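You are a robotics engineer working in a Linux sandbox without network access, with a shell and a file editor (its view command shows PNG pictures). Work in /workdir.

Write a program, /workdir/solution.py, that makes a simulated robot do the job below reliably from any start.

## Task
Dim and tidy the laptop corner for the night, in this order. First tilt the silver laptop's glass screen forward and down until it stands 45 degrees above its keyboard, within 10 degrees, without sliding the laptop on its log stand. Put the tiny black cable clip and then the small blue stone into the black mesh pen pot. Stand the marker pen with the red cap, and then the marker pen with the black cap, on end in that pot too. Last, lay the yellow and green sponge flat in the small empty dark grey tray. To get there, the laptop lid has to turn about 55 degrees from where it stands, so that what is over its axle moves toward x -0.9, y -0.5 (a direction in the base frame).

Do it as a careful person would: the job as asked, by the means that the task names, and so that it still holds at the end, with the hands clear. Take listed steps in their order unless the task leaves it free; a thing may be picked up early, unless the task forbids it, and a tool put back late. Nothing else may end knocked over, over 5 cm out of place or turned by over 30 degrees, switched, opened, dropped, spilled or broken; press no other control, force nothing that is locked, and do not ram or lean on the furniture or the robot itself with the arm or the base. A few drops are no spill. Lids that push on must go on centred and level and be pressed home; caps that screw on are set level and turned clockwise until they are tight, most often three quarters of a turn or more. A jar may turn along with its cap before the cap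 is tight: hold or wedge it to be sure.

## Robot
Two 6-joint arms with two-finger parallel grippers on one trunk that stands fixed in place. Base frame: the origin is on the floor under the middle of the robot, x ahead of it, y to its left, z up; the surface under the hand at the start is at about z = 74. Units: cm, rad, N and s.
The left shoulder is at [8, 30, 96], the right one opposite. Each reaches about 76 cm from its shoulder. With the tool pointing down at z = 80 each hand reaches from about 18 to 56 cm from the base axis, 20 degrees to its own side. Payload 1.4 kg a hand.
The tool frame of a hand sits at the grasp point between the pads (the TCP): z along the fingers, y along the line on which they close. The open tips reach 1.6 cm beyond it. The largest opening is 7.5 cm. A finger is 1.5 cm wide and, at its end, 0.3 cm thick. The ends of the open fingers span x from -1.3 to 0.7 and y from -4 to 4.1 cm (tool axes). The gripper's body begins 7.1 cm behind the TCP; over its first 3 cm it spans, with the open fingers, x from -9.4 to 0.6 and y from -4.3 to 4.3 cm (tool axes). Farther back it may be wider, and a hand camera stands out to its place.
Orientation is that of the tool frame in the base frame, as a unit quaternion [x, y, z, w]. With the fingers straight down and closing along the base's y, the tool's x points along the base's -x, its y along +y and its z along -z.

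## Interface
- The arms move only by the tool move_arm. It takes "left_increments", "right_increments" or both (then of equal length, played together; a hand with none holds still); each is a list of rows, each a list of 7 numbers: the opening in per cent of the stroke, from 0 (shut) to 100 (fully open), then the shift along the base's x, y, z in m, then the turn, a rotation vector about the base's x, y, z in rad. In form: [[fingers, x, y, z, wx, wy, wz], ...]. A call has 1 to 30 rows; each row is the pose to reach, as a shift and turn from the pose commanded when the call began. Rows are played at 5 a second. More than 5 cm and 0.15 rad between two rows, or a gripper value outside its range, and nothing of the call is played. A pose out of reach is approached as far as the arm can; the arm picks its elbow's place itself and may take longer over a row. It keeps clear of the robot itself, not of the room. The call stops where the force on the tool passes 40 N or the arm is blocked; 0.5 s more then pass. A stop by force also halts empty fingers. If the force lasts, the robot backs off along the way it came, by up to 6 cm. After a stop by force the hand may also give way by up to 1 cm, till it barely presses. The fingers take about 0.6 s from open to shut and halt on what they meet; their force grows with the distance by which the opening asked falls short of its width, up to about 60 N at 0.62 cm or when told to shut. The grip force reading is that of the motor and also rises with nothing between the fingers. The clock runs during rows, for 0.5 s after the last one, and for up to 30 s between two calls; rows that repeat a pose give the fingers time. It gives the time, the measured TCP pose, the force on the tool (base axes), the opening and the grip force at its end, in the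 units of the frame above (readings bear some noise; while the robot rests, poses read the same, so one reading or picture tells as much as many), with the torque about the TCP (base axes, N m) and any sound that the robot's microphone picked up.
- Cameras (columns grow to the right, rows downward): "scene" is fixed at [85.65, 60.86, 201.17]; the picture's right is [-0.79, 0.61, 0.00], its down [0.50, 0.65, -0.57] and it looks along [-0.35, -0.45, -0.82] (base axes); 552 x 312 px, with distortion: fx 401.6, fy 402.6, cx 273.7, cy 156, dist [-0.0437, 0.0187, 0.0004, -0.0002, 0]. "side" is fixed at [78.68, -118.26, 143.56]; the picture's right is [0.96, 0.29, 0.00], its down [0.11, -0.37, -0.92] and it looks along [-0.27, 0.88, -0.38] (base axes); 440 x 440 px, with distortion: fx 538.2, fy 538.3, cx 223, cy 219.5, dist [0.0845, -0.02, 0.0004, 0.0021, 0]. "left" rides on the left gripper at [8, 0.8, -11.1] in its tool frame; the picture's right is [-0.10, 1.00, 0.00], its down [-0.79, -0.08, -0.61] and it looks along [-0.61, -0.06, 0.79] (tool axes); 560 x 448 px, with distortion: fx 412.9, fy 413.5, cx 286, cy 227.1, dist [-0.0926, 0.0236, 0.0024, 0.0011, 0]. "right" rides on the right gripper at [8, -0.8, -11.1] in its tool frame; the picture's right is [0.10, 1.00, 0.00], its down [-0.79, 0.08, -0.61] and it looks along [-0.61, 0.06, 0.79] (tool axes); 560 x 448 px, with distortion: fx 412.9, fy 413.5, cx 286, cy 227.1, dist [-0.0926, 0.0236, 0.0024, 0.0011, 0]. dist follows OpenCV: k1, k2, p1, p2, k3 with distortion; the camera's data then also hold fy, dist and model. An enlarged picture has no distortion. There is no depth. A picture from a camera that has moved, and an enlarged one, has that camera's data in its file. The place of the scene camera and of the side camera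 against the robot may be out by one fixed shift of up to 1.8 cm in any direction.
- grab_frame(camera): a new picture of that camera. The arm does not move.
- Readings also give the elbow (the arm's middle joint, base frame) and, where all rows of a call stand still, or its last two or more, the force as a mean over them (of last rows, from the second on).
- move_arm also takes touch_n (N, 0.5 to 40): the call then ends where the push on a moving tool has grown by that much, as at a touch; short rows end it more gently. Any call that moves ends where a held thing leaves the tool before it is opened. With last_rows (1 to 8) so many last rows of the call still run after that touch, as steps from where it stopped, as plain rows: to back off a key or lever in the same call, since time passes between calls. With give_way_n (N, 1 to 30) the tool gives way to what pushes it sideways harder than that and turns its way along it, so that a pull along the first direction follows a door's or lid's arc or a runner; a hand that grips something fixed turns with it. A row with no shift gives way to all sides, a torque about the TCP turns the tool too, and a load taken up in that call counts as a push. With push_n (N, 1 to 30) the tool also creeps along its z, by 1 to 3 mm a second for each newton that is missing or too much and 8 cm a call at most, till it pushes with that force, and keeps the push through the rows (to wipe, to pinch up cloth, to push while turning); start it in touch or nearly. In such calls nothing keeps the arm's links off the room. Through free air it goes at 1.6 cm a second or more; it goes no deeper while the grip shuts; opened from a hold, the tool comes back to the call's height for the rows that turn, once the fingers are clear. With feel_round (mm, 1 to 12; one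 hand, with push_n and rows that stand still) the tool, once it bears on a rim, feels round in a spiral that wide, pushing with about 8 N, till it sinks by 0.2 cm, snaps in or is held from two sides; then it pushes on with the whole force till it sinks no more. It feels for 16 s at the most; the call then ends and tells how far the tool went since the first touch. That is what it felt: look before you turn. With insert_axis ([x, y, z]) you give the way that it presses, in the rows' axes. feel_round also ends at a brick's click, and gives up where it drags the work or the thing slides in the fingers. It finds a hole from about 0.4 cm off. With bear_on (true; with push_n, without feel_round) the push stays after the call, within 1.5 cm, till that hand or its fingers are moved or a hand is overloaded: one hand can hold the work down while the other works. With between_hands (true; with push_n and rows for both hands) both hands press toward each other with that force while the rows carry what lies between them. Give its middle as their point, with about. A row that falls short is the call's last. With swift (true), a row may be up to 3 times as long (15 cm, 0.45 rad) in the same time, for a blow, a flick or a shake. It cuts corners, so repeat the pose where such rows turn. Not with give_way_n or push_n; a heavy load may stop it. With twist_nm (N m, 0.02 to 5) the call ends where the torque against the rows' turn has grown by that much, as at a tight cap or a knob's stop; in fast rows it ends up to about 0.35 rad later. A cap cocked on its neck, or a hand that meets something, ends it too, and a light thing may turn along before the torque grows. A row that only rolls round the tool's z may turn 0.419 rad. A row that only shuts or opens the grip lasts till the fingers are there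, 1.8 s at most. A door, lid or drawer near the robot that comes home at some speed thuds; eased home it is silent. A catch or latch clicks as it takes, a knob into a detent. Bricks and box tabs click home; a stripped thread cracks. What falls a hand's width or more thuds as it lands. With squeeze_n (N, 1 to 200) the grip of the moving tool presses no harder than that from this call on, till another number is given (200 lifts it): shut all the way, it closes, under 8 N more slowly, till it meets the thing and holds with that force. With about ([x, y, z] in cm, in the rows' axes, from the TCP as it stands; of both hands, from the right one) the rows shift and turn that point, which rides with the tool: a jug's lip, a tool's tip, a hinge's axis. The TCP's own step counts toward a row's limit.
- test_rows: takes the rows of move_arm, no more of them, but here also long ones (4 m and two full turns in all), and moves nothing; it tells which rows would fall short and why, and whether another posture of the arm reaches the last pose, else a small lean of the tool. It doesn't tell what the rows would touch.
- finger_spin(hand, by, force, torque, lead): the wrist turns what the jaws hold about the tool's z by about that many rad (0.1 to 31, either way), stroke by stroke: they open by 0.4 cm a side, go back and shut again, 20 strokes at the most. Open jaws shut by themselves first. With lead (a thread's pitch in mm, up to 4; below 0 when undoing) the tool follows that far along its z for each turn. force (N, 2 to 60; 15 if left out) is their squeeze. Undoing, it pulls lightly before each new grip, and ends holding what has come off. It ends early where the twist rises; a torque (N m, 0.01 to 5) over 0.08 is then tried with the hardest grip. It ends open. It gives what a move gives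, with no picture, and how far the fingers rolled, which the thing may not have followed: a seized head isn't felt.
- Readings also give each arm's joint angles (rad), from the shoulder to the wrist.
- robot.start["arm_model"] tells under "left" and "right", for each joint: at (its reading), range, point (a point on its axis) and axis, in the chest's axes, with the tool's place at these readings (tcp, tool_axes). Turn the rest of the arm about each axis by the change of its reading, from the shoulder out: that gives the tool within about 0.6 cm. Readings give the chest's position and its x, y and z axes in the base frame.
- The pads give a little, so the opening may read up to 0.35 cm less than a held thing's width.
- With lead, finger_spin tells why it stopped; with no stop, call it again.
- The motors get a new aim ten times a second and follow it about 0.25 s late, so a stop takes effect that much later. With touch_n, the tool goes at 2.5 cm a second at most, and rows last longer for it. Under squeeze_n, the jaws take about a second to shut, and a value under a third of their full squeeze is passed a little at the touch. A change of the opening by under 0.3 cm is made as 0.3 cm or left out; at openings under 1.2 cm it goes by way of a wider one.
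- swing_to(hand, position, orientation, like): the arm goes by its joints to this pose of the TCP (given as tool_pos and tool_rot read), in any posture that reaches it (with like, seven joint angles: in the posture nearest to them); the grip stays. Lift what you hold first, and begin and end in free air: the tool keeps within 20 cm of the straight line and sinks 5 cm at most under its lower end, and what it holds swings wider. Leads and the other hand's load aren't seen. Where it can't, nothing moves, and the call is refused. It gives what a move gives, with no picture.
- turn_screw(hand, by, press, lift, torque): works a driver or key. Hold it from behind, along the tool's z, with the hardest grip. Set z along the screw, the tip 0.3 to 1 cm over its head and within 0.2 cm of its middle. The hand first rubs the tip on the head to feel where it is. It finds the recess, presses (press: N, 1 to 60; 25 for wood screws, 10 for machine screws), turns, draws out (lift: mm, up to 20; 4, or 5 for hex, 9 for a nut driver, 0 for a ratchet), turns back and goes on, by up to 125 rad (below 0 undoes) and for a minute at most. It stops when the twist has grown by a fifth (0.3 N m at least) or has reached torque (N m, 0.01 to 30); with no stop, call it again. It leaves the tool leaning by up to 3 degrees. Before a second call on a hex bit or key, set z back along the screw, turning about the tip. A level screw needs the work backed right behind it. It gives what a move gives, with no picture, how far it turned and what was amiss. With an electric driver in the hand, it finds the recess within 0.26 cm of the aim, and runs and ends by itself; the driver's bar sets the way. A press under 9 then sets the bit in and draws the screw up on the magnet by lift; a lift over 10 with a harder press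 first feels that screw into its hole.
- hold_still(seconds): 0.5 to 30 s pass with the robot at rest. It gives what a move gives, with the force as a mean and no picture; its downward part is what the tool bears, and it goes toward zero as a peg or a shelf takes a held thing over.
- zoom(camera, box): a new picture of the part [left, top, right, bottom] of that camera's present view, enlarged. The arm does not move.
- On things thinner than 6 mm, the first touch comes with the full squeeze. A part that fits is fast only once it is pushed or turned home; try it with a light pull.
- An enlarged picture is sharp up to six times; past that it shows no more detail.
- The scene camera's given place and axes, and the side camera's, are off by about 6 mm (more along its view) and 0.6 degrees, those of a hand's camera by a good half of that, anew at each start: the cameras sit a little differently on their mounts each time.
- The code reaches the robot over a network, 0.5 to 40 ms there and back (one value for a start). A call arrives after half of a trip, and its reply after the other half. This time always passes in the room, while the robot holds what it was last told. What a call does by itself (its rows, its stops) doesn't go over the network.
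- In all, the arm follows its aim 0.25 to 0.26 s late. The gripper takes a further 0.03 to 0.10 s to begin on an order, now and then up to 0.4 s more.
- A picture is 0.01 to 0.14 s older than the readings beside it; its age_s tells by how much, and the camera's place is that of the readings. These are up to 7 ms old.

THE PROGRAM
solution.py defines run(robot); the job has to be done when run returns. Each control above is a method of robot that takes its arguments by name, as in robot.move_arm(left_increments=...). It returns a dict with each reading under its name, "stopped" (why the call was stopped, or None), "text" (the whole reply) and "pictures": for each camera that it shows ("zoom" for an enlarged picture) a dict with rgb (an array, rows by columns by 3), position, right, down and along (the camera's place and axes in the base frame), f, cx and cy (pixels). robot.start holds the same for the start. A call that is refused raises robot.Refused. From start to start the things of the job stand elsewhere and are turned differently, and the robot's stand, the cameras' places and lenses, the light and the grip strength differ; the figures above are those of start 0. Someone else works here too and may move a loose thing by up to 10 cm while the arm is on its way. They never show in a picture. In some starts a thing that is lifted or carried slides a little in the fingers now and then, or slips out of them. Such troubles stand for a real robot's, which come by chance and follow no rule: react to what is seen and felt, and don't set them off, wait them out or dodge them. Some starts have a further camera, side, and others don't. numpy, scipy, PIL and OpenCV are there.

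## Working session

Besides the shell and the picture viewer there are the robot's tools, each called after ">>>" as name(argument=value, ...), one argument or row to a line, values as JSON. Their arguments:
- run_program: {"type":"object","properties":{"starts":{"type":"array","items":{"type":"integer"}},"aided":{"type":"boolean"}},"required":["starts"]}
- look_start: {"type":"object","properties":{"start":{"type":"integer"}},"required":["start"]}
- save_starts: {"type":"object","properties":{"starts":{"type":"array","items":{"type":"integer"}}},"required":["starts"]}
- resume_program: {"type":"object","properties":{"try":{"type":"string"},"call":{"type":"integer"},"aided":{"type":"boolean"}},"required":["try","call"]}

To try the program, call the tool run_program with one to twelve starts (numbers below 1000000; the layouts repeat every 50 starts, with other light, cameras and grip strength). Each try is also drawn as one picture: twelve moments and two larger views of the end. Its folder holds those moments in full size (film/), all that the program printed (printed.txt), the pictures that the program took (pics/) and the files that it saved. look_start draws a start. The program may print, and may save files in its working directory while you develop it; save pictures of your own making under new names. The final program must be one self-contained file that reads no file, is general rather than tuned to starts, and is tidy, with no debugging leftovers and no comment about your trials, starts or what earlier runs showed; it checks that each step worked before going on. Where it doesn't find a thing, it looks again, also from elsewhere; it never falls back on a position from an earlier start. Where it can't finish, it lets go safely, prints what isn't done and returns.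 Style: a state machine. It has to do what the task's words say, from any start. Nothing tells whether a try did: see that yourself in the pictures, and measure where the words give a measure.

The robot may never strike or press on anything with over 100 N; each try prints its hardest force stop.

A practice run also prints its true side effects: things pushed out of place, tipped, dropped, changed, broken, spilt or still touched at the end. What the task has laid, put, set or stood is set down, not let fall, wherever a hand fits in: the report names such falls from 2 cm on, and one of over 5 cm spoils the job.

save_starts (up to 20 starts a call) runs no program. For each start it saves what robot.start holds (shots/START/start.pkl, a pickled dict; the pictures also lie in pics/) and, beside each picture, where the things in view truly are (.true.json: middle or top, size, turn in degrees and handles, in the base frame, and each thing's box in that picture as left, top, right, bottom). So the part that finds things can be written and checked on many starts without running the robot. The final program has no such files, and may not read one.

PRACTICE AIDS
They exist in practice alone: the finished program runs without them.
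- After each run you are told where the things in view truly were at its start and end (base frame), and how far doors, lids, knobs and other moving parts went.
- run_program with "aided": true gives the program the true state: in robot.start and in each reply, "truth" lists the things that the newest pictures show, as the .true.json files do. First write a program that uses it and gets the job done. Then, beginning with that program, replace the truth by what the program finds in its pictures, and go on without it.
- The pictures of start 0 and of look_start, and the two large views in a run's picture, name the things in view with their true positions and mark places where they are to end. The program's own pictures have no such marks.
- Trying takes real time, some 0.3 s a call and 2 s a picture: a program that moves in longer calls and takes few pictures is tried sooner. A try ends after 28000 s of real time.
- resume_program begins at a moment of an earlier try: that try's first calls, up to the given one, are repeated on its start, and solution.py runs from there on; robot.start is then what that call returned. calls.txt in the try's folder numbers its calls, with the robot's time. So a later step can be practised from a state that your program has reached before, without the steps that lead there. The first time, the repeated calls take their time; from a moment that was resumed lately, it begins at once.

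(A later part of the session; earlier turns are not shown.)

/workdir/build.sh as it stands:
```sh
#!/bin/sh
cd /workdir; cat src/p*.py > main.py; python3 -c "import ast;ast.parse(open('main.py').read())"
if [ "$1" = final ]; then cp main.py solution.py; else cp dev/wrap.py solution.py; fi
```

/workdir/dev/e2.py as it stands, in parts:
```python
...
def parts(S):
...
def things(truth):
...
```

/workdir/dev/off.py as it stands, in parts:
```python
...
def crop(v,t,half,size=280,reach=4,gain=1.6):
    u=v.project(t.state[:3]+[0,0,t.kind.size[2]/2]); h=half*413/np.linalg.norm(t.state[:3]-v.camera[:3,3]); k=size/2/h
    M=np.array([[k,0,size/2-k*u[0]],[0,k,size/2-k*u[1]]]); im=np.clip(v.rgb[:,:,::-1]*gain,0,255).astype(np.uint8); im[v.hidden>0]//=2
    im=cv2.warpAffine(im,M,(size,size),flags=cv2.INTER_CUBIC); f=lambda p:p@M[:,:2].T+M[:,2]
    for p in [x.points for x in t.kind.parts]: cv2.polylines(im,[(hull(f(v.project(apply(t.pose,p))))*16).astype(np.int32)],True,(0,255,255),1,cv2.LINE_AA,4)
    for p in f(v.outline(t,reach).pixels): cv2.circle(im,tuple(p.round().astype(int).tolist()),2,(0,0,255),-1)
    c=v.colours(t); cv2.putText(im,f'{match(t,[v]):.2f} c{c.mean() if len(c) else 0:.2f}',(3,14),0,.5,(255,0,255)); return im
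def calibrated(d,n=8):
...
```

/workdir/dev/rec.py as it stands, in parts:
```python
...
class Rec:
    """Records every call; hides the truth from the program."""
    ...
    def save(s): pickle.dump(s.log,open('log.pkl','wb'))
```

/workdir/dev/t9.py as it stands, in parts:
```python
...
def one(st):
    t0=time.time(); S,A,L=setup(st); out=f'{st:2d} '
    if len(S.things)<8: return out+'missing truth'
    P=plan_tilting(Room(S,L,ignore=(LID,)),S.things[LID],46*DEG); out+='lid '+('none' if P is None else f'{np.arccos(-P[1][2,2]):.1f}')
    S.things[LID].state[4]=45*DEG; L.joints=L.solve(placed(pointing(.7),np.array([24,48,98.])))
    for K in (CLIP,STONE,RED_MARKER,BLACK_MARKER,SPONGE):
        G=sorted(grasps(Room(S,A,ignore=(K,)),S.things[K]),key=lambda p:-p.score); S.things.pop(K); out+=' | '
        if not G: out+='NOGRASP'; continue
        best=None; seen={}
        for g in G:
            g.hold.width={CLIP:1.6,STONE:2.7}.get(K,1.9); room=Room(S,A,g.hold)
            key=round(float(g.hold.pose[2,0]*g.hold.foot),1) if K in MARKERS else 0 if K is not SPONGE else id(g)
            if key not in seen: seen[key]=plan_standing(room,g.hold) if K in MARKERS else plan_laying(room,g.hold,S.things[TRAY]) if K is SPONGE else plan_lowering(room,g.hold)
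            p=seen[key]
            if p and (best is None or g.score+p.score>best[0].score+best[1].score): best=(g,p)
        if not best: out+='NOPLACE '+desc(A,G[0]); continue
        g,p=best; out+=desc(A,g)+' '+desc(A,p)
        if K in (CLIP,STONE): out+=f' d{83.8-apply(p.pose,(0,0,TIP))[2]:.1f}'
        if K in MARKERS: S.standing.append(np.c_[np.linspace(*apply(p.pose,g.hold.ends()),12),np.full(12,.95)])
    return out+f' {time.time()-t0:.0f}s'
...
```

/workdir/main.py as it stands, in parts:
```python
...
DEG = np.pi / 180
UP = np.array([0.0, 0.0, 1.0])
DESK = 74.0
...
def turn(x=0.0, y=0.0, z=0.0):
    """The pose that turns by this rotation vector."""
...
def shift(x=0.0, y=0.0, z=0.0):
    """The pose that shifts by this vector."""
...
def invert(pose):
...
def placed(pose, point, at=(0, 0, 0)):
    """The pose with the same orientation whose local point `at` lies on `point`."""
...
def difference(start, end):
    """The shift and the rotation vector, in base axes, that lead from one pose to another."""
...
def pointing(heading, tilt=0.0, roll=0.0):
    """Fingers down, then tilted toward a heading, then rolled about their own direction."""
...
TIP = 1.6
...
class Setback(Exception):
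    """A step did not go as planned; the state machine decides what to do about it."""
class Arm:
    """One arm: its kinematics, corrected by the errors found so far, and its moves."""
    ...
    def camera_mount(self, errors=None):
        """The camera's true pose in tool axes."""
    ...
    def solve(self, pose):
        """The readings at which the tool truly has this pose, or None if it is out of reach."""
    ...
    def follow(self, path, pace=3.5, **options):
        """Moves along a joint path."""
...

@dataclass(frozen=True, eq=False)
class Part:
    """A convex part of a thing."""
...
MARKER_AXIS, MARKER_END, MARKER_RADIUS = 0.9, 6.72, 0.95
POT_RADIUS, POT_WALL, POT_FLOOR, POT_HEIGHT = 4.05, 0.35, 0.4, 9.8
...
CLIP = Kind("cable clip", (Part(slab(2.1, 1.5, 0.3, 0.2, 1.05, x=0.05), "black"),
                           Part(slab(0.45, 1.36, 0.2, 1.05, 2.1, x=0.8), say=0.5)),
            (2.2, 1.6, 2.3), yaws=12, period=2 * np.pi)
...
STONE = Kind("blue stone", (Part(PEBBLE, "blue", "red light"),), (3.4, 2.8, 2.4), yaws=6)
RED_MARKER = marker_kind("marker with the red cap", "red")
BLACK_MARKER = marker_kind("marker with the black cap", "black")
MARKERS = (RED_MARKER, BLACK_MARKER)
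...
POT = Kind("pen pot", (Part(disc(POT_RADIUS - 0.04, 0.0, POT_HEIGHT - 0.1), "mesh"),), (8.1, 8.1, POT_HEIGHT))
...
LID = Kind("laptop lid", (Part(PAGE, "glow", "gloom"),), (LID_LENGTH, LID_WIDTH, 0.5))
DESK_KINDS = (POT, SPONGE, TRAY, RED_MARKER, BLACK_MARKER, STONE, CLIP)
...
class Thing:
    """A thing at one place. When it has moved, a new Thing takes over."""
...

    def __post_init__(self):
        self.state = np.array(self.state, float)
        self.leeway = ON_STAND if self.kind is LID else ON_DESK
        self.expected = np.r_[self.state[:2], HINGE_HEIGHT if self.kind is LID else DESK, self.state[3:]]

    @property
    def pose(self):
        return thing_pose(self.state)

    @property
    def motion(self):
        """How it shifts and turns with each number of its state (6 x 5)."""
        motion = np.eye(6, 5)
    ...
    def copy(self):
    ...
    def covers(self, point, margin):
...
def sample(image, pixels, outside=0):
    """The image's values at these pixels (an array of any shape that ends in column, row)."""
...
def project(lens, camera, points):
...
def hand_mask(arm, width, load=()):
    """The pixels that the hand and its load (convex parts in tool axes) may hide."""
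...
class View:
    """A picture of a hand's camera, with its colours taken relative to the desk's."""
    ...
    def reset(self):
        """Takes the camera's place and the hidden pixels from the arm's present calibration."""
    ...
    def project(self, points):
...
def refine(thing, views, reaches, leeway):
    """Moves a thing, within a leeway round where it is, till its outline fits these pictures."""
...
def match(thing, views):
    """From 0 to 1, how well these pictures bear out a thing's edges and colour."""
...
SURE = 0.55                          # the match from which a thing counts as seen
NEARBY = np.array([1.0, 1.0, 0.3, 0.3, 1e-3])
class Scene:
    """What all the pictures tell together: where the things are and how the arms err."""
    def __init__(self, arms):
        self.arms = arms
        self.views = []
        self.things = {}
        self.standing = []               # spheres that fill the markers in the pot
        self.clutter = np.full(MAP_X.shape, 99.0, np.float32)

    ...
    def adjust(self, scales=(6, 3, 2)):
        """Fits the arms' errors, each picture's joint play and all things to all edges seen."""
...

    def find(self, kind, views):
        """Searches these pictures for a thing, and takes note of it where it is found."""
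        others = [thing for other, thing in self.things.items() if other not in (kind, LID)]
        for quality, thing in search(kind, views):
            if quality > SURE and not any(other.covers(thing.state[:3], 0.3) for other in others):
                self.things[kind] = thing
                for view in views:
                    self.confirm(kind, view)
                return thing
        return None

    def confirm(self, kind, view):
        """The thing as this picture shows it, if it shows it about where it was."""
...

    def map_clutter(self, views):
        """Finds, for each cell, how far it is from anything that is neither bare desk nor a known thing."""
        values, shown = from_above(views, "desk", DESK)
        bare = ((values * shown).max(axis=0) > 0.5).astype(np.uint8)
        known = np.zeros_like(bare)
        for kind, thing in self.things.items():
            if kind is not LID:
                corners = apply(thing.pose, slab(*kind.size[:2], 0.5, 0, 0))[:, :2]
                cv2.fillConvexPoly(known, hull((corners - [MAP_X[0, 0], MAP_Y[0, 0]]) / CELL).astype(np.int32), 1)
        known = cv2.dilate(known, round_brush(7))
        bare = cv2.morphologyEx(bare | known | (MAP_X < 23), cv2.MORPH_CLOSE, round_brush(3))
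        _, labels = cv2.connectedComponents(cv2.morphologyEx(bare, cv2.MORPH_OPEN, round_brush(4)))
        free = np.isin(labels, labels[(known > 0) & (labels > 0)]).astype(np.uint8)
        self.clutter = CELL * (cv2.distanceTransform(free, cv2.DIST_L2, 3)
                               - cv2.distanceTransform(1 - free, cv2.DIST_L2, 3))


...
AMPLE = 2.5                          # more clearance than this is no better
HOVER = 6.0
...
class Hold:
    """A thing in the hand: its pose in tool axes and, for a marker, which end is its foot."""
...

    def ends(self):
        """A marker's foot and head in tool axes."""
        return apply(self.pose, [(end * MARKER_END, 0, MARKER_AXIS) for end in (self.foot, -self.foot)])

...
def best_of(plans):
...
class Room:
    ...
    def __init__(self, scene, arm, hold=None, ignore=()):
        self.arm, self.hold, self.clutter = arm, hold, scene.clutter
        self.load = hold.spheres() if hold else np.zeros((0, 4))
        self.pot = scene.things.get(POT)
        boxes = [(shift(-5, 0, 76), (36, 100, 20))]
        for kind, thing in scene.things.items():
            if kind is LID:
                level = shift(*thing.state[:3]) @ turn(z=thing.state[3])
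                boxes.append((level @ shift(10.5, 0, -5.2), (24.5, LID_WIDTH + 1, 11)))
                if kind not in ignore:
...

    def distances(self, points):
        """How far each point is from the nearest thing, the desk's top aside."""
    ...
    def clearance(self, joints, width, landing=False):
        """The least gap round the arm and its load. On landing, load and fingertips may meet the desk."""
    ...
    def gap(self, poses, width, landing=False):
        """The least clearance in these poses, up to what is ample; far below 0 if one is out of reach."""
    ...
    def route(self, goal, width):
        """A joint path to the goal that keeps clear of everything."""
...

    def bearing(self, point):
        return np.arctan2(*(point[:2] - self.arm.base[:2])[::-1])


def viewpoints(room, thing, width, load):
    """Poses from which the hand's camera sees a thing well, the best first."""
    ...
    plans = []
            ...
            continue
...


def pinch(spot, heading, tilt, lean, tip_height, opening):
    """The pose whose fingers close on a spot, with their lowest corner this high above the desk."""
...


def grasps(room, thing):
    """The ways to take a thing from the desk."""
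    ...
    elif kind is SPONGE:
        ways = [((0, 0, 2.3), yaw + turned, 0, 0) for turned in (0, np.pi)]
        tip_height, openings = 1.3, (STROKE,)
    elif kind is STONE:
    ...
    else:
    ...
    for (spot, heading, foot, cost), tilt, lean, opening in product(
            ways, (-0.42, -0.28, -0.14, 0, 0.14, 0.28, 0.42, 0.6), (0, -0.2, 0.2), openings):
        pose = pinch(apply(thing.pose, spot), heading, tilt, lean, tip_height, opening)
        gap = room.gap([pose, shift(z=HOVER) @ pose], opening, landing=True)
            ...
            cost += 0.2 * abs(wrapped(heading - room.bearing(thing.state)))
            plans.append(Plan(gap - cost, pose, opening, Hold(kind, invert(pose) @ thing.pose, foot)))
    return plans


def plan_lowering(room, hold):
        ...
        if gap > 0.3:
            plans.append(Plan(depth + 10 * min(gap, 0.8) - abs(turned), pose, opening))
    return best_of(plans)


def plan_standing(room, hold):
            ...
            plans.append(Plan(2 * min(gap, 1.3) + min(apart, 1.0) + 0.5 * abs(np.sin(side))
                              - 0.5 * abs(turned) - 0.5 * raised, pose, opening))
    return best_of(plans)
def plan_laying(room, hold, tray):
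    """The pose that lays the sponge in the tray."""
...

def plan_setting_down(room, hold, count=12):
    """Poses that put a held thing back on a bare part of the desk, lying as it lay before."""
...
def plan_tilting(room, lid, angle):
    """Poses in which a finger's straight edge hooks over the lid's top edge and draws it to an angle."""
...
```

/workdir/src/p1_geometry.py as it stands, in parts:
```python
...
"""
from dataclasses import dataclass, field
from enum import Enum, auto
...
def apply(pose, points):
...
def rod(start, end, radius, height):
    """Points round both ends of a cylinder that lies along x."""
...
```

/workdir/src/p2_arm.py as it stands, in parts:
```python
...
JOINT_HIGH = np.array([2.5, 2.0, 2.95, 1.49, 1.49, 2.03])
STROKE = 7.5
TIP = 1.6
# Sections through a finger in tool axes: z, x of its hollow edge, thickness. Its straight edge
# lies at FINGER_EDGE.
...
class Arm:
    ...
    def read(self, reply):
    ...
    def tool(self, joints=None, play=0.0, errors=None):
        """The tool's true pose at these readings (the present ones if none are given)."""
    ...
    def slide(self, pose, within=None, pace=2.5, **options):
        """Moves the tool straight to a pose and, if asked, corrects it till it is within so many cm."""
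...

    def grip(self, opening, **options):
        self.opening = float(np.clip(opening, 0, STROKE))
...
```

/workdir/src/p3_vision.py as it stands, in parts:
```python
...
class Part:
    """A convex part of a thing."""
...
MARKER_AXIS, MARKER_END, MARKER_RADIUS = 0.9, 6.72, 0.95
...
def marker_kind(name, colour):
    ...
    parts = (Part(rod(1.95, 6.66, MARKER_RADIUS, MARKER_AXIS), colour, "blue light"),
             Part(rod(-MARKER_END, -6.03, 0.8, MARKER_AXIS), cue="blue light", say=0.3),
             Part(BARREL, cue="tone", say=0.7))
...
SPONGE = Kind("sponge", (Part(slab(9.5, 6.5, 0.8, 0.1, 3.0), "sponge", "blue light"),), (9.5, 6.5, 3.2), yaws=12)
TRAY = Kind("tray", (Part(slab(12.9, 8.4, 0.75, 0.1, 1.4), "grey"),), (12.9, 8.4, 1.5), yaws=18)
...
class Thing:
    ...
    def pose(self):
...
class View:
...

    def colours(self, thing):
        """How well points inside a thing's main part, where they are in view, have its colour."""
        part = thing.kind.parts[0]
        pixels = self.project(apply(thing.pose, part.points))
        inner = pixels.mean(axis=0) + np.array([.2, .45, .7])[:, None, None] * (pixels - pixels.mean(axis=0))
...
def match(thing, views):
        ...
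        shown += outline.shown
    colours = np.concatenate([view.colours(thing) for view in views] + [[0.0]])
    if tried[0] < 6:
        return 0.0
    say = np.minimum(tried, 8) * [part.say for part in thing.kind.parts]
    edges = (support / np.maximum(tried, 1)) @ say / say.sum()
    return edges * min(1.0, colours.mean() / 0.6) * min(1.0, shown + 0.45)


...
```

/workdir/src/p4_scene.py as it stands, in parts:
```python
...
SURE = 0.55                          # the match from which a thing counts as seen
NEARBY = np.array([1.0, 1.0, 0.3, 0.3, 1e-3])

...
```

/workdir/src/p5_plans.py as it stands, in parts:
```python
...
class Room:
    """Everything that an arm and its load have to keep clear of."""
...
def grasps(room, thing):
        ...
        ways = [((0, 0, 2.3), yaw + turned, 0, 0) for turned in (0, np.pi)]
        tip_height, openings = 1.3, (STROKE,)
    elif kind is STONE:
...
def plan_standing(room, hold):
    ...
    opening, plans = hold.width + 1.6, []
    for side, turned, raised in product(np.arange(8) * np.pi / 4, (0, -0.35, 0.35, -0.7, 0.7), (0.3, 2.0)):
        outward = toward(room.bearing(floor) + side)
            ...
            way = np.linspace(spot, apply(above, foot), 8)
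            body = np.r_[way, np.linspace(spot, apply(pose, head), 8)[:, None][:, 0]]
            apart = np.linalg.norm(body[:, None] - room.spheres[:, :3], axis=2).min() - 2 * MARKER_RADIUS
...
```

```bash
cd /workdir && python3 - <<'E'
import re
def sub(path,a,b,n=1):
    s=open(path).read(); assert s.count(a)>=1,(path,a); open(path,'w').write(s.replace(a,b,n))
sub('src/p1_geometry.py','from dataclasses import dataclass, field','from dataclasses import dataclass, replace')
sub('src/p2_arm.py','''    def grip(self, opening, **options):''','''    def lower(self, pose, within=None, pace=1.2):
        """Slides toward a pose, ready to stop at a touch, and tells by how much it fell short."""
        try:
            self.slide(pose, within, pace, touch_n=TOUCH)
        except Setback as stop:
            print(f"The {self.side} hand stopped: {stop}")
        return np.linalg.norm(self.tool()[:3, 3] - pose[:3, 3])

    def grip(self, opening, **options):''')
sub('src/p2_arm.py','STROKE = 7.5\n','STROKE = 7.5\nTOUCH = 15.0                         # N; the joints\' friction alone reads nearly as much\n')
# vision
sub('src/p3_vision.py','''             Part(rod(-MARKER_END, -6.03, 0.8, MARKER_AXIS), cue="blue light", say=0.3),''','''             Part(rod(-MARKER_END, -6.03, 0.8, MARKER_AXIS), colour, "blue light", say=0.3),''')
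sub('src/p3_vision.py','''    def colours(self, thing):
        """How well points inside a thing's main part, where they are in view, have its colour."""
        part = thing.kind.parts[0]
''','''    def colours(self, thing, part):
        """How well points inside a thing's part, where they are in view, have its colour."""
''')
sub('src/p3_vision.py','''    colours = np.concatenate([view.colours(thing) for view in views] + [[0.0]])
    if tried[0] < 6:
        return 0.0
    say = np.minimum(tried, 8) * [part.say for part in thing.kind.parts]
    edges = (support / np.maximum(tried, 1)) @ say / say.sum()
    return edges * min(1.0, colours.mean() / 0.6) * min(1.0, shown + 0.45)
''','''    coloured = [part for part, count in zip(thing.kind.parts, tried) if part.colour and count >= 6]
    if not coloured:
        return 0.0
    colours = np.concatenate([view.colours(thing, coloured[0]) for view in views] + [[0.0]])
    say = np.minimum(tried, 8) * [part.say for part in thing.kind.parts]
    edges = (support / np.maximum(tried, 1)) @ say / say.sum()
    return edges * min(1.0, colours.mean() / 0.6) * min(1.0, shown + 0.45)
''')
sub('src/p4_scene.py','NEARBY = np.array([1.0, 1.0, 0.3, 0.3, 1e-3])','NEARBY = np.array([1.0, 1.0, 0.1, 0.3, 1e-3])')
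sub('src/p5_plans.py','np.linspace(spot, apply(pose, head), 8)[:, None][:, 0]]','np.linspace(spot, apply(pose, head), 8)]')
sub('src/p5_plans.py','tip_height, openings = 1.3, (STROKE,)','tip_height, openings = 1.6, (STROKE,)')
sub('src/p5_plans.py','(0.3, 2.0))','(1.3, 2.3))')
sub('dev/t9.py',"room=Room(S,A,g.hold)","room=Room(S,A,g.hold,(TRAY,) if K is SPONGE else ())")
sub('dev/off.py',"v.colours(t)","v.colours(t,t.kind.parts[0])")
E
./build.sh && cd dev && time python3 t9.py 0 40
```

```text
 0 lid 0.9 | 2.3/t0.00 11.0/t0.40 d3.0 | 0.6/t0.00 10.0/t0.40 d2.0 | 1.7/t0.14 3.4/t1.43 | 1.9/t0.14 2.8/t1.43 | 1.4/t0.20 2.5/t0.20 15s
 1 lid 0.9 | 2.5/t0.00 11.0/t0.25 d3.0 | 2.1/t0.28 10.2/t0.25 d2.5 | 2.3/t0.14 3.4/t1.43 | 1.3/t0.42 2.7/t1.15 | 2.3/t0.00 0.6/t0.00 16s
 2 lid 1.0 | 1.2/t0.14 11.0/t0.40 d3.0 | 1.7/t0.00 10.0/t0.40 d2.0 | 1.0/t0.14 3.1/t1.59 | NOPLACE 1.2/t0.63 | 1.3/t0.20 2.2/t0.20 12s
 3 lid 0.9 | 2.3/t0.00 11.0/t0.25 d3.0 | 1.1/t0.14 10.2/t0.25 d2.5 | 2.2/t0.14 3.4/t1.43 | NOPLACE 0.9/t0.46 | 1.4/t0.20 2.2/t0.20 14s
 4 lid 1.0 | 2.1/t0.00 11.0/t0.40 d3.0 | 1.3/t0.42 10.0/t0.40 d2.0 | 2.0/t0.00 3.3/t1.48 | 1.0/t0.14 2.6/t1.53 | 1.5/t0.20 2.2/t0.20 13s
 5 lid 1.0 | 1.2/t0.28 11.0/t0.40 d3.0 | 1.5/t0.14 10.0/t0.40 d2.0 | 2.1/t0.14 3.1/t1.62 | -0.1/t0.42 2.7/t1.15 | 2.1/t0.28 2.5/t0.28 13s
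 6 lid 0.9 | 0.6/t0.60 11.0/t0.25 d3.0 | 2.3/t0.00 10.2/t0.25 d2.5 | 2.0/t0.00 3.3/t1.48 | 2.1/t0.14 2.6/t1.43 | 1.9/t0.28 2.5/t0.28 14s
 7 lid 1.0 | 1.2/t0.42 11.0/t0.25 d3.0 | 2.0/t0.00 10.2/t0.25 d2.5 | 2.1/t0.14 3.4/t1.43 | -0.8/t0.28 2.8/t1.29 | 2.2/t0.14 2.5/t0.14 14s
 8 lid 1.0 | 2.1/t0.14 10.5/t0.55 d2.5 | 2.2/t0.00 10.0/t0.55 d2.0 | 1.0/t0.00 3.4/t1.57 | 2.1/t0.28 2.8/t1.29 | 2.2/t0.14 2.5/t0.14 13s
 9 lid 1.0 | 2.2/t0.00 11.0/t0.40 d3.0 | 2.2/t0.00 10.0/t0.40 d2.0 | 2.3/t0.28 3.4/t1.29 | NOPLACE -0.4/t0.63 | 2.5/t0.00 2.5/t0.00 12s
10 lid 0.7 | 0.9/t0.00 11.0/t0.25 d3.0 | 1.8/t0.42 10.2/t0.25 d2.5 | 2.0/t0.14 3.0/t1.58 | NOPLACE 1.1/t0.63 | 2.2/t0.00 2.5/t0.00 13s
11 lid 1.0 | 1.6/t0.00 10.5/t0.55 d2.5 | 1.3/t0.28 10.0/t0.55 d2.0 | 1.7/t0.00 3.3/t1.48 | 1.8/t0.00 2.6/t1.57 | 2.4/t0.00 2.5/t0.00 13s
12 lid 1.1 | 1.3/t0.14 10.0/t0.55 d2.0 | 2.5/t0.00 9.4/t0.55 d1.5 | 1.7/t0.14 3.3/t1.62 | NOPLACE 0.1/t0.63 | 1.2/t0.20 2.5/t0.20 9s
13 lid 1.1 | 1.7/t0.42 10.5/t0.55 d2.5 | 1.8/t0.00 10.0/t0.55 d2.0 | 2.4/t0.28 3.4/t1.29 | 1.4/t0.42 2.8/t1.15 | 2.0/t0.28 2.5/t0.28 11s
14 lid 1.1 | 2.4/t0.00 11.0/t0.40 d3.0 | 2.1/t0.14 10.0/t0.40 d2.0 | 2.1/t0.14 3.4/t1.43 | 0.4/t0.42 2.8/t1.15 | 1.8/t0.28 2.5/t0.28 12s
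15 lid 1.0 | 0.1/t0.00 10.5/t0.55 d2.5 | 2.0/t0.00 10.0/t0.55 d2.0 | 2.3/t0.14 3.4/t1.43 | 2.1/t0.28 2.8/t1.29 | 1.2/t0.20 2.3/t0.20 11s
16 lid 1.0 | 2.5/t0.00 11.0/t0.40 d3.0 | 1.8/t0.42 10.0/t0.40 d2.0 | 2.2/t0.14 3.4/t1.43 | -0.4/t0.14 2.8/t1.43 | 1.3/t0.20 2.2/t0.20 12s
17 lid 1.1 | 1.3/t0.00 10.0/t0.70 d2.0 | 1.5/t0.00 9.0/t0.70 d1.5 | 2.3/t0.00 3.3/t1.48 | 2.0/t0.00 2.6/t1.57 | 1.6/t0.42 2.5/t0.42 9s
18 lid 1.0 | 1.9/t0.00 11.0/t0.40 d3.0 | 2.2/t0.00 10.0/t0.40 d2.0 | 2.4/t0.42 3.4/t1.15 | -0.9/t0.20 2.7/t1.57 | 1.2/t0.20 1.7/t0.20 12s
19 lid 1.1 | 0.5/t0.28 10.0/t0.70 d2.0 | 1.5/t0.42 9.0/t0.70 d1.5 | 2.3/t0.28 3.4/t1.29 | 2.1/t0.42 2.8/t1.15 | 1.3/t0.20 1.3/t0.20 10s
20 lid 1.0 | 2.3/t0.14 11.0/t0.40 d3.0 | 2.3/t0.00 10.0/t0.40 d2.0 | 2.2/t0.14 3.3/t1.62 | NOPLACE 0.6/t0.60 | 1.9/t0.28 2.5/t0.28 11s
21 lid 0.7 | 2.3/t0.14 11.0/t0.25 d3.0 | 2.5/t0.00 10.2/t0.25 d2.5 | 2.2/t0.42 3.4/t1.15 | -0.3/t0.46 2.8/t1.15 | 2.4/t0.00 2.5/t0.00 13s
22 lid 0.9 | 2.3/t0.00 11.0/t0.40 d3.0 | 1.2/t0.00 10.0/t0.40 d2.0 | 2.1/t0.28 3.4/t1.29 | NOPLACE -0.0/t0.60 | 2.5/t0.00 2.5/t0.00 11s
23 lid 1.1 | 2.2/t0.14 10.0/t0.55 d2.0 | 2.4/t0.00 9.4/t0.55 d1.5 | -0.5/t0.00 3.4/t1.57 | 0.4/t0.14 2.8/t1.43 | 1.4/t0.20 2.3/t0.20 10s
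24 lid 1.0 | 2.4/t0.00 11.0/t0.40 d3.0 | 1.5/t0.14 10.0/t0.40 d2.0 | 2.1/t0.14 2.8/t1.59 | 2.1/t0.28 2.6/t1.39 | 1.5/t0.20 2.2/t0.20 13s
25 lid 0.7 | 1.7/t0.28 11.0/t0.25 d3.0 | 2.1/t0.14 10.2/t0.25 d2.5 | 2.3/t0.28 3.4/t1.29 | 1.7/t0.14 2.8/t1.43 | 2.3/t0.14 1.9/t0.14 15s
26 lid 1.1 | 2.2/t0.00 11.0/t0.40 d3.0 | 0.3/t0.14 10.0/t0.40 d2.0 | 2.2/t0.00 3.4/t1.57 | 1.7/t0.00 2.7/t1.57 | 2.3/t0.00 2.5/t0.00 12s
27 lid 1.1 | 2.2/t0.00 10.5/t0.55 d2.5 | 1.5/t0.00 10.0/t0.55 d2.0 | 1.7/t0.14 3.1/t1.59 | -0.3/t0.14 1.8/t1.61 | 1.9/t0.28 2.5/t0.28 10s
28 lid 1.1 | 1.0/t0.00 10.5/t0.55 d2.5 | 2.1/t0.14 10.0/t0.55 d2.0 | 1.1/t0.00 3.3/t1.48 | -0.4/t0.24 1.9/t1.61 | 2.3/t0.00 2.5/t0.00 10s
29 lid 1.1 | 2.4/t0.00 10.5/t0.55 d2.5 | 1.5/t0.00 10.0/t0.55 d2.0 | 2.2/t0.28 3.4/t1.29 | 1.4/t0.14 2.8/t1.43 | 2.0/t0.28 2.5/t0.28 12s
30 lid 1.0 | 2.3/t0.00 11.0/t0.40 d3.0 | 0.9/t0.00 10.0/t0.40 d2.0 | 2.4/t0.14 3.4/t1.43 | 2.1/t0.28 2.8/t1.29 | 1.4/t0.20 2.5/t0.20 11s
31 lid 1.0 | 1.9/t0.00 11.0/t0.40 d3.0 | 2.3/t0.00 10.0/t0.40 d2.0 | 2.2/t0.14 3.4/t1.43 | 1.9/t0.28 2.8/t1.29 | 2.4/t0.00 1.9/t0.00 14s
32 lid 1.0 | 2.4/t0.00 11.0/t0.40 d3.0 | 1.2/t0.28 10.0/t0.40 d2.0 | NOPLACE -1.2/t0.63 | -0.0/t0.14 3.1/t1.59 | 2.4/t0.00 2.5/t0.00 10s
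33 lid 1.1 | 2.4/t0.00 10.5/t0.55 d2.5 | 2.4/t0.00 10.0/t0.55 d2.0 | 0.1/t0.14 3.4/t1.43 | NOPLACE 0.4/t0.63 | 1.9/t0.28 2.5/t0.28 11s
34 lid 1.0 | 2.4/t0.00 11.0/t0.40 d3.0 | 2.5/t0.00 10.0/t0.40 d2.0 | 2.3/t0.14 3.4/t1.43 | 2.4/t0.14 2.1/t1.65 | 2.4/t0.00 2.5/t0.00 14s
35 lid 0.9 | 1.5/t0.00 11.0/t0.25 d3.0 | 2.0/t0.28 10.2/t0.25 d2.5 | 1.9/t0.00 3.3/t1.52 | -0.2/t0.14 2.8/t1.43 | 1.9/t0.28 2.5/t0.28 15s
36 lid 0.9 | 0.6/t0.00 11.0/t0.40 d3.0 | 1.3/t0.28 10.0/t0.40 d2.0 | 1.9/t0.14 3.4/t1.43 | 2.1/t0.28 2.7/t1.29 | 1.3/t0.20 2.0/t0.20 13s
37 lid 0.7 | 2.4/t0.00 11.0/t0.25 d3.0 | 0.7/t0.14 10.2/t0.25 d2.5 | 2.2/t0.28 3.4/t1.29 | 1.1/t0.00 2.4/t1.52 | 2.4/t0.00 1.4/t0.00 15s
38 lid 1.1 | 2.2/t0.00 10.0/t0.55 d2.0 | 2.1/t0.00 9.4/t0.55 d1.5 | 2.4/t0.00 3.3/t1.48 | 2.0/t0.14 2.6/t1.53 | 1.5/t0.20 1.6/t0.20 11s
39 lid 1.0 | 2.3/t0.00 10.5/t0.55 d2.5 | 1.5/t0.00 10.0/t0.55 d2.0 | 0.5/t0.14 3.1/t1.59 | 0.0/t0.24 2.6/t1.43 | 2.2/t0.00 2.5/t0.00 10s
real	4m10.731s
user	8m7.784s
sys	0m0.364s
```

```bash
cd /workdir && python3 - <<'E'
def sub(path,a,b,n=1):
    s=open(path).read(); assert s.count(a)>=1,(path,a); open(path,'w').write(s.replace(a,b,n))
s=open('src/p5_plans.py').read()
a=s.index('def viewpoints'); b=s.index('def pinch')
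s=s[:a]+'''def viewpoints(room, thing, width, load=(), like=None):
    """Poses from which the hand's camera sees a thing well, the best first; if possible, turned like a given one."""
    arm, corners = room.arm, apply(thing.pose, thing.kind.points)
    hidden, mount, middle = hand_mask(arm, width, load), arm.camera_mount(), corners.mean(axis=0)
    turns = [(pointing(room.bearing(middle) + turned, tilt), 2 + abs(turned))
             for turned in (0, -0.5, 0.5, -1.0, 1.0) for tilt in (-0.15, 0.05, 0.25, 0.45)]
    plans = []
    for (pose, cost), distance, pixel in product(turns + ([] if like is None else [(like, 0)]), (23, 28, 34, 41),
                                                 ((286, 100), (130, 110), (440, 110))):
        ray = np.linalg.solve(arm.lens, (*pixel, 1))
        pose = placed(pose, middle, apply(mount, distance * ray / np.linalg.norm(ray)))
        shown = np.mean(sample(hidden, project(arm.lens, pose @ mount, corners), outside=1) == 0)
        if shown < 0.7 or room.gap([pose], width) < AMPLE:
            continue
        sight = np.linspace(middle, apply(pose, mount[:3, 3]), 12)[1:7]
        blocked = thing.kind is not POT and room.distances(sight + [0, 0, 1.5]).min() < 1.5
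        plans.append(Plan(10 * shown - 0.1 * distance - cost - abs(pixel[0] - 286) / 200 - 5 * blocked, pose))
    return [plan.pose for plan in sorted(plans, key=lambda plan: -plan.score)]


'''+s[b:]
open('src/p5_plans.py','w').write(s)
sub('src/p5_plans.py','''    def ends(self):''','''    def __post_init__(self):
        """The fingers centre what they grip, and square it up if it is long."""
        inside = (0, 0, self.kind.size[2] / 2)
        middle, side = apply(self.pose, inside), self.pose[:3, 1]
        if self.kind in (*MARKERS, SPONGE):
            self.pose = turn(*np.cross(side, (0, np.sign(side[1]), 0))) @ self.pose
        self.pose = placed(self.pose, middle * [1, 0, 1], inside)

    def parts(self):
        return [apply(self.pose, part.points) for part in self.kind.parts]

    def ends(self):''')
sub('src/p5_plans.py','''        ways = [((0, 0, 2.3), yaw + turned, 0, 0) for turned in (0, np.pi)]
        tip_height, openings = 1.6, (STROKE,)''','''        ways = [((x, 0, 2.3), yaw + turned, 0, 0.3 * abs(x)) for x in (0, -2, 2) for turned in (0, np.pi)]
        tip_height, openings = 1.6, (STROKE,)''')
sub('src/p5_plans.py','''ways, (-0.42, -0.28, -0.14, 0, 0.14, 0.28, 0.42, 0.6), (0, -0.2, 0.2), openings):
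        pose = pinch(apply(thing.pose, spot), heading, tilt, lean, tip_height, opening)''','''ways, (-0.42, -0.28, -0.14, 0, 0.14, 0.28, 0.42, 0.6), (0,) if kind is SPONGE else (0, -0.2, 0.2), openings):
        pose = pinch(apply(thing.pose, spot), heading, tilt, lean, thing.state[2] - DESK + tip_height, opening)''')
sub('src/p5_plans.py','''            plans.append(Plan(gap - cost, pose, opening, Hold(kind, invert(pose) @ thing.pose, foot)))
    return plans
''','''            cost += room.distrust(pose)
            plans.append(Plan(gap - cost, pose, opening, Hold(kind, invert(pose) @ thing.pose, foot, kind.size[1])))
    return sorted(plans, key=lambda plan: -plan.score)
''')
sub('src/p5_plans.py','''    def bearing(self, point):''','''    def distrust(self, pose):
        """What a pose loses by being like those that have failed."""
        steps = [difference(pose, failed) for failed in self.failures]
        return sum(2 * np.exp(-np.linalg.norm(step[:3]) / 2 - np.linalg.norm(step[3:]) / 0.3) for step in steps)

    def bearing(self, point):''')
sub('src/p5_plans.py','''        self.arm, self.hold, self.clutter = arm, hold, scene.clutter
''','''        self.arm, self.clutter, self.failures = arm, scene.clutter, scene.failures
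''')
sub('src/p4_scene.py','''        self.clutter = np.full''','''        self.failures = []               # tool poses in which something went wrong
        self.clutter = np.full''')
sub('src/p5_plans.py','plans.append(Plan(depth + 10 * min(gap, 0.8) - abs(turned), pose, opening))','plans.append(Plan(depth + 10 * min(gap, 0.8) - abs(turned) - room.distrust(pose), pose, opening))')
sub('src/p5_plans.py','- 0.5 * abs(turned) - 0.5 * raised, pose, opening))','- 0.5 * abs(turned) - 0.5 * raised - room.distrust(pose), pose, opening))')
sub('src/p5_plans.py','''def plan_setting_down(''','''def plan_placing(scene, arm, hold):
    """The pose that takes a held thing to where it belongs, or None."""
    if hold.kind is SPONGE:
        return plan_laying(Room(scene, arm, hold, (SPONGE, TRAY)), hold, scene.things[TRAY])
    return (plan_standing if hold.kind in MARKERS else plan_lowering)(Room(scene, arm, hold, (hold.kind,)), hold)


def plan_grasp(scene, arm, thing):
    """The best way to take a thing, and whether the thing can then be placed without taking it anew."""
    in_tray = scene.things[TRAY].covers(thing.state[:3], 0)
    options = grasps(Room(scene, arm, ignore=(thing.kind, TRAY if in_tray else None)), thing)
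    if thing.kind in (CLIP, STONE) or not options:
        return next(iter(options), None), True
    firsts = {}
    for option in options:
        firsts.setdefault(tuple(np.round(option.hold.pose[[0, 0, 2], [3, 0, 0]] * [0.5, 1, 10])), option)
    pairs = [(option, plan_placing(scene, arm, option.hold)) for option in firsts.values()]
    direct = best_of(replace(option, score=option.score + placing.score) for option, placing in pairs if placing)
    if direct is None or direct.score < options[0].score:
        return options[0], False
    return direct, True


def plan_setting_down(''')
E
cat > src/p6_job.py <<'E'


# -------------------------------------------------------------------------------------- job

def stance(x, y, z, heading, tilt):
    return shift(x, y, z) @ pointing(heading, tilt)


DESK_VIEWS = [stance(*values) for values in (
    (40, -28, 96, 0, 0.4), (40, -24, 100, 1.2, 0.4), (32, -44, 98, 0.8, -0.1), (26, -42, 95, 0.7, 0.3),
    (24, -30, 97, 0.2, 0), (22, -10, 98, 0.3, 0), (30, -22, 100, -0.7, 0.1), (32, -26, 100, -1.1, 0.3))]
FURTHER_DESK_VIEWS = [stance(*values) for values in (
    (46, -42, 96, -0.5, 0.2), (50, -30, 97, 0.3, 0.1), (46, -16, 98, 0.9, 0.1), (32, -8, 96, 1.0, 0.1),
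    (26, -20, 94, 0.4, -0.3), (28, -44, 95, -0.8, -0.2))]
LID_VIEWS = {"right": [stance(28, -22, 106, 0.8, 1.1), stance(28, -10, 98, 0.9, 1.2), stance(32, -16, 98, 0.8, 1.2)],
             "left": [stance(32, 32, 98, 0, 1.0), stance(24, 26, 106, 0.4, 0.9), stance(32, 20, 98, 0.4, 1.1)]}
REST = {"right": stance(28, -36, 98, 0, 0.2), "left": stance(24, 48, 98, 0.7, 0.2)}

LID_GOAL, LID_TOLERANCE = 45 * DEG, 6 * DEG
SQUEEZE = {CLIP: 15, STONE: 25, RED_MARKER: 25, BLACK_MARKER: 25, SPONGE: 6}
LIGHT_SQUEEZE = 4
GRIP_WIDTH = {CLIP: (1.0, 3.0), STONE: (1.8, 3.8), RED_MARKER: (1.2, 2.3), BLACK_MARKER: (1.2, 2.3), SPONGE: (2.0, 7.0)}
STEPS = {LID: "tilt the laptop's screen to 45 degrees", CLIP: "put the cable clip into the pot",
         STONE: "put the blue stone into the pot", RED_MARKER: "stand the marker with the red cap in the pot",
         BLACK_MARKER: "stand the marker with the black cap in the pot", SPONGE: "lay the sponge in the tray"}
MOST_SETBACKS, MOST_STATES = 8, 70       # for each step


class State(Enum):
    SURVEY = auto()
    FIND_LID = auto()
    TILT_LID = auto()
    CHECK_LID = auto()
    SEARCH = auto()
    APPROACH = auto()
    GRASP = auto()
    AIM = auto()
    PUT_IN = auto()
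    STAND = auto()
    LAY = auto()
    SET_DOWN = auto()
    CHECK_POT = auto()
    CHECK_TRAY = auto()
    RECOVER = auto()
    FINISH = auto()
    DONE = auto()


class Job:
    """The state machine. Each state is a method of the same name that returns the next state."""

    def __init__(self, robot):
        self.robot = robot
        self.right, self.left = Arm(robot, "right"), Arm(robot, "left")
        self.scene = Scene([self.right, self.left])
        self.todo = list(STEPS)
        self.plan = None
        self.hold = None
        self.setbacks = self.states = 0

    def run(self):
        state = State.SURVEY
        while state is not State.DONE:
            self.states += 1
            try:
                state = getattr(self, state.name.lower())()
            except (Setback, self.robot.Refused) as trouble:
                print(f"Setback in {state.name}: {trouble}")
                self.setbacks += 1
                state = State.DONE if state is State.FINISH else State.RECOVER
            if state is not State.DONE and (self.setbacks > MOST_SETBACKS or self.states > MOST_STATES):
                state = State.FINISH
        for kind in self.todo:
            print(f"Not done: {STEPS[kind]}.")

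    # Helpers

    @property
    def kind(self):
        return self.todo[0]

    @property
    def target(self):
        return TRAY if self.kind is SPONGE else POT

    @property
    def load(self):
        return self.hold.parts() if self.hold else ()

    def step_done(self):
        print(f"Done: {STEPS[self.todo.pop(0)]}.")
        self.setbacks = self.states = 0
        return State.APPROACH if self.todo else State.FINISH

    def room(self, arm, *ignore):
        return Room(self.scene, arm, self.hold if arm is self.right else None, ignore)

    def go(self, arm, pose, *ignore):
        goal = arm.solve(pose)
        if goal is None:
            raise Setback("a pose is out of reach")
        arm.follow(self.room(arm, *ignore).route(goal, max(arm.width, arm.opening)))

    def look(self, arm):
        picture = self.robot.grab_frame(camera=arm.side)["pictures"][arm.side]
        return View(arm, picture, self.load if arm is self.right else ())

    def tour(self, arm, poses):
        """Pictures from those of the poses that are clear, one after the other."""
        for pose in poses:
            if self.room(arm).gap([pose], arm.width) > 1.5:
                self.go(arm, pose)
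                yield self.look(arm)

    def sight(self, kind):
        """Takes a picture, brings the scene up to date with it and returns a thing as it shows there."""
        view = self.look(self.right)
        sighting = self.scene.observe(view).get(kind)
        if sighting is None:
            return None
        view.camera = self.right.tool() @ self.right.camera_mount()
        return refine(sighting, [view], (8, 4), NEARBY)

    def let_go(self, opening, retreat):
        """Opens the fingers where they are and withdraws them by this vector."""
        self.right.grip(opening)
        self.hold = None
        self.right.slide(shift(*retreat) @ self.right.tool(), pace=1.5)

    # The lid

    def survey(self):
        self.left.opening = 0
        self.left.slide(placed(self.left.tool(), np.array([26, self.left.tool()[1, 3], 95])))
        self.scene.survey(list(self.tour(self.right, DESK_VIEWS)))
        return State.FIND_LID

    def find_lid(self):
        for arm in (self.right, self.left):
            arm.opening = 0
            sightings = (self.scene.find_lid(view) for view in self.tour(arm, LID_VIEWS[arm.side]))
            if not list(islice(filter(None, sightings), 2)):
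                raise Setback(f"the {arm.side} camera does not show the laptop's screen")
        return State.TILT_LID

    def tilt_lid(self):
        arm, lid = self.left, self.scene.things[LID]
        poses = plan_tilting(self.room(arm, LID), lid, LID_GOAL + DEG)
        if poses is None:
            raise Setback("the lid is out of reach")
        self.go(arm, poses[0])
        arm.slide(poses[0], within=0.4)
        if arm.lower(poses[1]) > 1.5:
            raise Setback("the fingers did not get behind the lid")
        self.scene.things[LID] = Thing(LID, np.r_[lid.state[:4], LID_GOAL])
        arm.follow([arm.solve(pose) for pose in poses[2:-1]], pace=1.0)
        arm.slide(poses[-1])
        self.go(arm, REST["left"])
        return State.CHECK_LID

    def check_lid(self):
        angles = (self.scene.measure_lid(view) for view in self.tour(self.right, LID_VIEWS["right"][::-1]))
        angle = next(filter(None, angles), None)
        if angle is None:
            raise Setback("the laptop's screen does not show")
        print(f"The screen stands at {angle / DEG:.0f} degrees.")
        if angle > LID_GOAL + LID_TOLERANCE:
            return State.TILT_LID
        return self.step_done() if angle > LID_GOAL - 10 * DEG else State.FINISH

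    # Taking a thing

    def search(self):
        """Looks over the whole desk for what the present step needs."""
        kinds = [kind for kind in DESK_KINDS if kind in (POT, TRAY, *self.todo) and not (self.hold and kind is self.kind)]
        if not self.hold:
            self.right.opening = STROKE
        views = []
        for poses in (DESK_VIEWS, FURTHER_DESK_VIEWS):
            views += self.tour(self.right, poses)
            missing = {self.kind, self.target} & self.scene.renew(kinds, views)
            if not missing:
                return State.AIM if self.hold else State.APPROACH
        self.setbacks += 3
        raise Setback(f"the {missing.pop().name} is not to be found")

    def approach(self):
        arm, kind = self.right, self.kind
        if not {kind, POT, TRAY} <= self.scene.things.keys():
            return State.SEARCH
        thing = self.scene.things[kind].copy()
        plan = self.plan = plan_grasp(self.scene, arm, thing)[0]
        if plan is None:
            raise Setback(f"there is no way to take the {kind.name}")
        arm.opening = plan.opening
        grip = invert(thing.pose) @ plan.pose
        for pose in (*viewpoints(self.room(arm, kind), thing, plan.opening, like=plan.pose)[:1], None):
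            self.go(arm, shift(z=HOVER) @ plan.pose if pose is None else pose)
            sighting = self.sight(kind)
            if sighting is None:
                return State.SEARCH
            if sighting.distance(thing) > 1.2:
                return State.APPROACH
            sighting.state[2] = thing.state[2]
            if kind is STONE:
                sighting.state[3] = thing.state[3]
            plan.pose = sighting.pose @ grip
        return State.GRASP

    def grasp(self):
        arm, plan, kind = self.right, self.plan, self.kind
        if arm.lower(shift(z=2.5) @ plan.pose, within=0.15, pace=2.0) > 0.8 or arm.lower(plan.pose, within=0.2) > 0.8:
            self.scene.failures.append(plan.pose)
            raise Setback(f"the fingers did not get round the {kind.name}")
        missed = invert(arm.tool()) @ plan.pose
        arm.grip(0, squeeze_n=SQUEEZE[kind])
        narrowest, widest = GRIP_WIDTH[kind]
        if not narrowest < arm.width < widest:
            arm.grip(plan.opening)
            raise Setback(f"the fingers missed the {kind.name}")
        self.hold = Hold(kind, missed @ plan.hold.pose, plan.hold.foot, arm.width)
        del self.scene.things[kind]
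        arm.slide(shift(z=HOVER) @ plan.pose, pace=1.5)
        return State.AIM

    # Placing it

    def aim(self):
        """Makes sure where the pot or the tray is."""
        arm, target = self.right, self.scene.things[self.target]
        plan = plan_placing(self.scene, arm, self.hold)
        if plan is None:
            return State.SET_DOWN
        like = plan.pose if self.kind is SPONGE else None
        poses = viewpoints(self.room(arm, self.target if like is not None else None), target, arm.width, self.load, like)
        for pose in poses[:8:7]:
            self.go(arm, pose)
            sighting = self.sight(self.target)
            if sighting:
                self.scene.things[self.target] = sighting.copy()
                return State.LAY if self.kind is SPONGE else State.STAND if self.kind in MARKERS else State.PUT_IN
        return State.SEARCH

    def put_in(self):
        arm, pot = self.right, self.scene.things[POT].copy()
        plan = plan_placing(self.scene, arm, self.hold)
        if plan is None:
            return State.SET_DOWN
        above = (DESK + POT_HEIGHT + 3 - apply(plan.pose, (0, 0, TIP))[2]) * UP
        self.go(arm, shift(*above) @ plan.pose)
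        sighting = self.sight(POT)
        if sighting is None or sighting.distance(pot) > 1.5:
            return State.AIM
        pose = shift(*(sighting.state - pot.state)[:2]) @ plan.pose
        arm.slide(shift(*above - 2 * UP) @ pose, within=0.2)
        if arm.lower(pose) > 1.0 or arm.width < self.hold.width - 0.6:
            self.scene.failures.append(pose)
            raise Setback(f"the {self.kind.name} did not get into the pot")
        self.let_go(plan.opening, above)
        arm.grip(0)
        if arm.width > 0.5:
            self.hold = replace(self.plan.hold, width=arm.width)
            raise Setback(f"the {self.kind.name} stayed in the fingers")
        return State.CHECK_POT

    def stand(self):
        arm = self.right
        plan = plan_placing(self.scene, arm, self.hold)
        if plan is None:
            return State.SET_DOWN
        foot = self.hold.ends()[0]
        above = (DESK + POT_HEIGHT + 2 - apply(plan.pose, foot)[2]) * UP
        self.go(arm, shift(*above) @ plan.pose)
        self.hold = find_in_hand(self.look(arm), self.hold)
        if np.linalg.norm(self.hold.ends()[0] - foot) > 0.7:
            return State.STAND
        arm.slide(shift(*above) @ plan.pose, within=0.25)
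        arm.grip(0, squeeze_n=LIGHT_SQUEEZE)
        if arm.lower(plan.pose, within=0.4) > 2.5:
            self.scene.failures.append(plan.pose)
            raise Setback(f"the {self.kind.name} did not get into the pot")
        self.look(arm)
        ends = apply(arm.tool(), self.hold.ends())
        self.let_go(plan.opening, (ends[1] - ends[0]) * 0.45)
        self.scene.standing.append(np.c_[np.linspace(*ends, 12), np.full(12, MARKER_RADIUS)])
        return State.CHECK_POT

    def lay(self):
        arm = self.right
        plan = plan_placing(self.scene, arm, self.hold)
        if plan is None:
            return State.SET_DOWN
        self.go(arm, shift(z=HOVER) @ plan.pose, TRAY)
        self.look(arm)
        arm.slide(shift(z=2.0) @ plan.pose, within=0.15)
        self.look(arm)
        if arm.lower(plan.pose, within=0.2) > 0.7:
            raise Setback("the sponge did not get into the tray")
        self.let_go(plan.opening, HOVER * UP)
        return State.CHECK_TRAY

    def set_down(self):
        """Puts the held thing on a bare part of the desk, where it can be taken in a better way."""
        arm, hold = self.right, self.hold
        plans = plan_setting_down(self.room(arm), hold)
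        if not plans:
            raise Setback("there is no bare place on the desk")
        rests = [(plan, resting(hold.kind, plan.pose @ hold.pose)) for plan in plans]
        handy = (rest for rest in rests if plan_grasp(self.scene, arm, rest[1])[1])
        plan, thing = next(handy, rests[0])
        self.go(arm, shift(z=HOVER) @ plan.pose)
        arm.slide(shift(z=2.0) @ plan.pose, within=0.3)
        arm.lower(plan.pose, within=0.2)
        self.let_go(plan.opening, HOVER * UP)
        self.scene.things[hold.kind] = thing
        return State.APPROACH

    # Checks

    def check_pot(self):
        arm = self.right
        arm.opening = STROKE
        poses = viewpoints(self.room(arm), self.scene.things[POT], STROKE)
        for pose in poses[:8:7]:
            self.go(arm, pose)
            sighting = self.sight(POT)
        if sighting is None:
            raise Setback("the pot is not where it was")
        return self.step_done()

    def check_tray(self):
        arm = self.right
        poses = viewpoints(self.room(arm, TRAY), self.scene.things[TRAY], STROKE)
        for pose in poses[:8:7]:
            self.go(arm, pose)
            self.look(arm)
        return self.step_done()

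    # Setbacks and the end

    def recover(self):
        """Lifts the hands clear and takes stock."""
        for arm in (self.left, self.right):
            if self.room(arm).clearance(arm.joints, arm.width) < 1.0:
                arm.lower(shift(z=HOVER) @ arm.tool(), pace=2.0)
        if self.kind is LID:
            if LID not in self.scene.things:
                return State.FIND_LID
            self.go(self.left, REST["left"])
            return State.CHECK_LID
        if self.hold:
            self.right.grip(0, squeeze_n=SQUEEZE[self.kind])
            if self.right.width > GRIP_WIDTH[self.kind][0]:
                return State.AIM
            self.hold = None
        return State.SEARCH

    def finish(self):
        if self.hold:
            self.set_down()
        for arm in (self.right, self.left):
            self.go(arm, REST[arm.side])
        return State.DONE


def run(robot):
    Job(robot).run()
E
python3 - <<'E'
def sub(path,a,b,n=1):
    s=open(path).read(); assert s.count(a)>=1,(path,a); open(path,'w').write(s.replace(a,b,n))
sub('/workdir/src/p4_scene.py','''    def find(self, kind, views):''','''    def renew(self, kinds, views):
        """Finds these things anew, wherever they are now; returns those that the pictures do not show."""
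        earlier = {kind: self.things.pop(kind) for kind in kinds if kind in self.things}
        self.views += [view for view in views if view not in self.views]
        for view in views:
            view.outlines.clear()
            view.reset()
        missing = {kind for kind in kinds if self.find(kind, views) is None}
        self.things = {**earlier, **self.things}
        self.adjust()
        self.map_clutter(views)
        return missing

    def observe(self, view):
        """Adds a picture; returns the things that it shows about where they were."""
        self.views.append(view)
        sightings = {kind: self.confirm(kind, view) for kind in DESK_KINDS}
        self.adjust((4, 2))
        return sightings

    def find(self, kind, views):''')
sub('/workdir/src/p4_scene.py','''    def map_clutter(self, views):''','''    def measure_lid(self, view):
        """The lid's angle in this picture, or None."""
        seeds = [Thing(LID, np.r_[self.things[LID].state[:4], angle]) for angle in np.arange(15, 115, 5) * DEG]
        fits = [refine(seed, [view], (14, 7, 4), np.array([0.7, 0.7, 0.7, 0.03, 0.1])) for seed in seeds]
        lid = max(fits, key=lambda fit: match(fit, [view]))
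        if match(lid, [view]) < SURE:
            return None
        self.things[LID].state[4] = lid.state[4]
        return lid.state[4]

    def map_clutter(self, views):''')
sub('/workdir/src/p5_plans.py','''@dataclass
class Plan:''','''def find_in_hand(view, hold):
    return hold


def resting(kind, pose):
    return Thing(kind, (*pose[:2, 3], DESK, np.arctan2(pose[1, 0], pose[0, 0]), 0))


@dataclass
class Plan:''')
E
cat > dev/wrap.py <<'E'
import sys,time,traceback,pickle; sys.path[:0]=['/workdir','/workdir/dev']
import numpy as np, main
from main import *
from rec import Rec
from off import true_things
np.set_printoptions(precision=2,suppress=True,linewidth=170)
def run(robot):
    R=Rec(robot); job=Job(R); t0=time.process_time()
    def traced(name):
        f=getattr(job,name)
        def g():
            print(f'[{len(R.log)-1} t{[o["r"]["time"] for o in R.log if "time" in o["r"]][-1]:.0f}] {name}')
            R.log[-1].setdefault('states',[]).append(name); return f()
        setattr(job,name,g)
    for s in State:
        if s is not State.DONE: traced(s.name.lower())
    look=job.look
    def look2(arm):
        v=look(arm); h=job.hold
        R.log[-1]['ctx']=dict(side=arm.side,errors=arm.errors.copy(),mount=arm.mount,leeway=arm.mount_leeway,hold=h and (h.kind.name,h.pose,h.foot,h.width),things={k.name:t.state.copy() for k,t in job.scene.things.items()})
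        return v
    job.look=look2
    try: job.run()
    except Exception: print(traceback.format_exc())
    print('cpu',round(time.process_time()-t0),'calls',len(R.log)); R.save()
E
./build.sh
```

```text
(no output)
```

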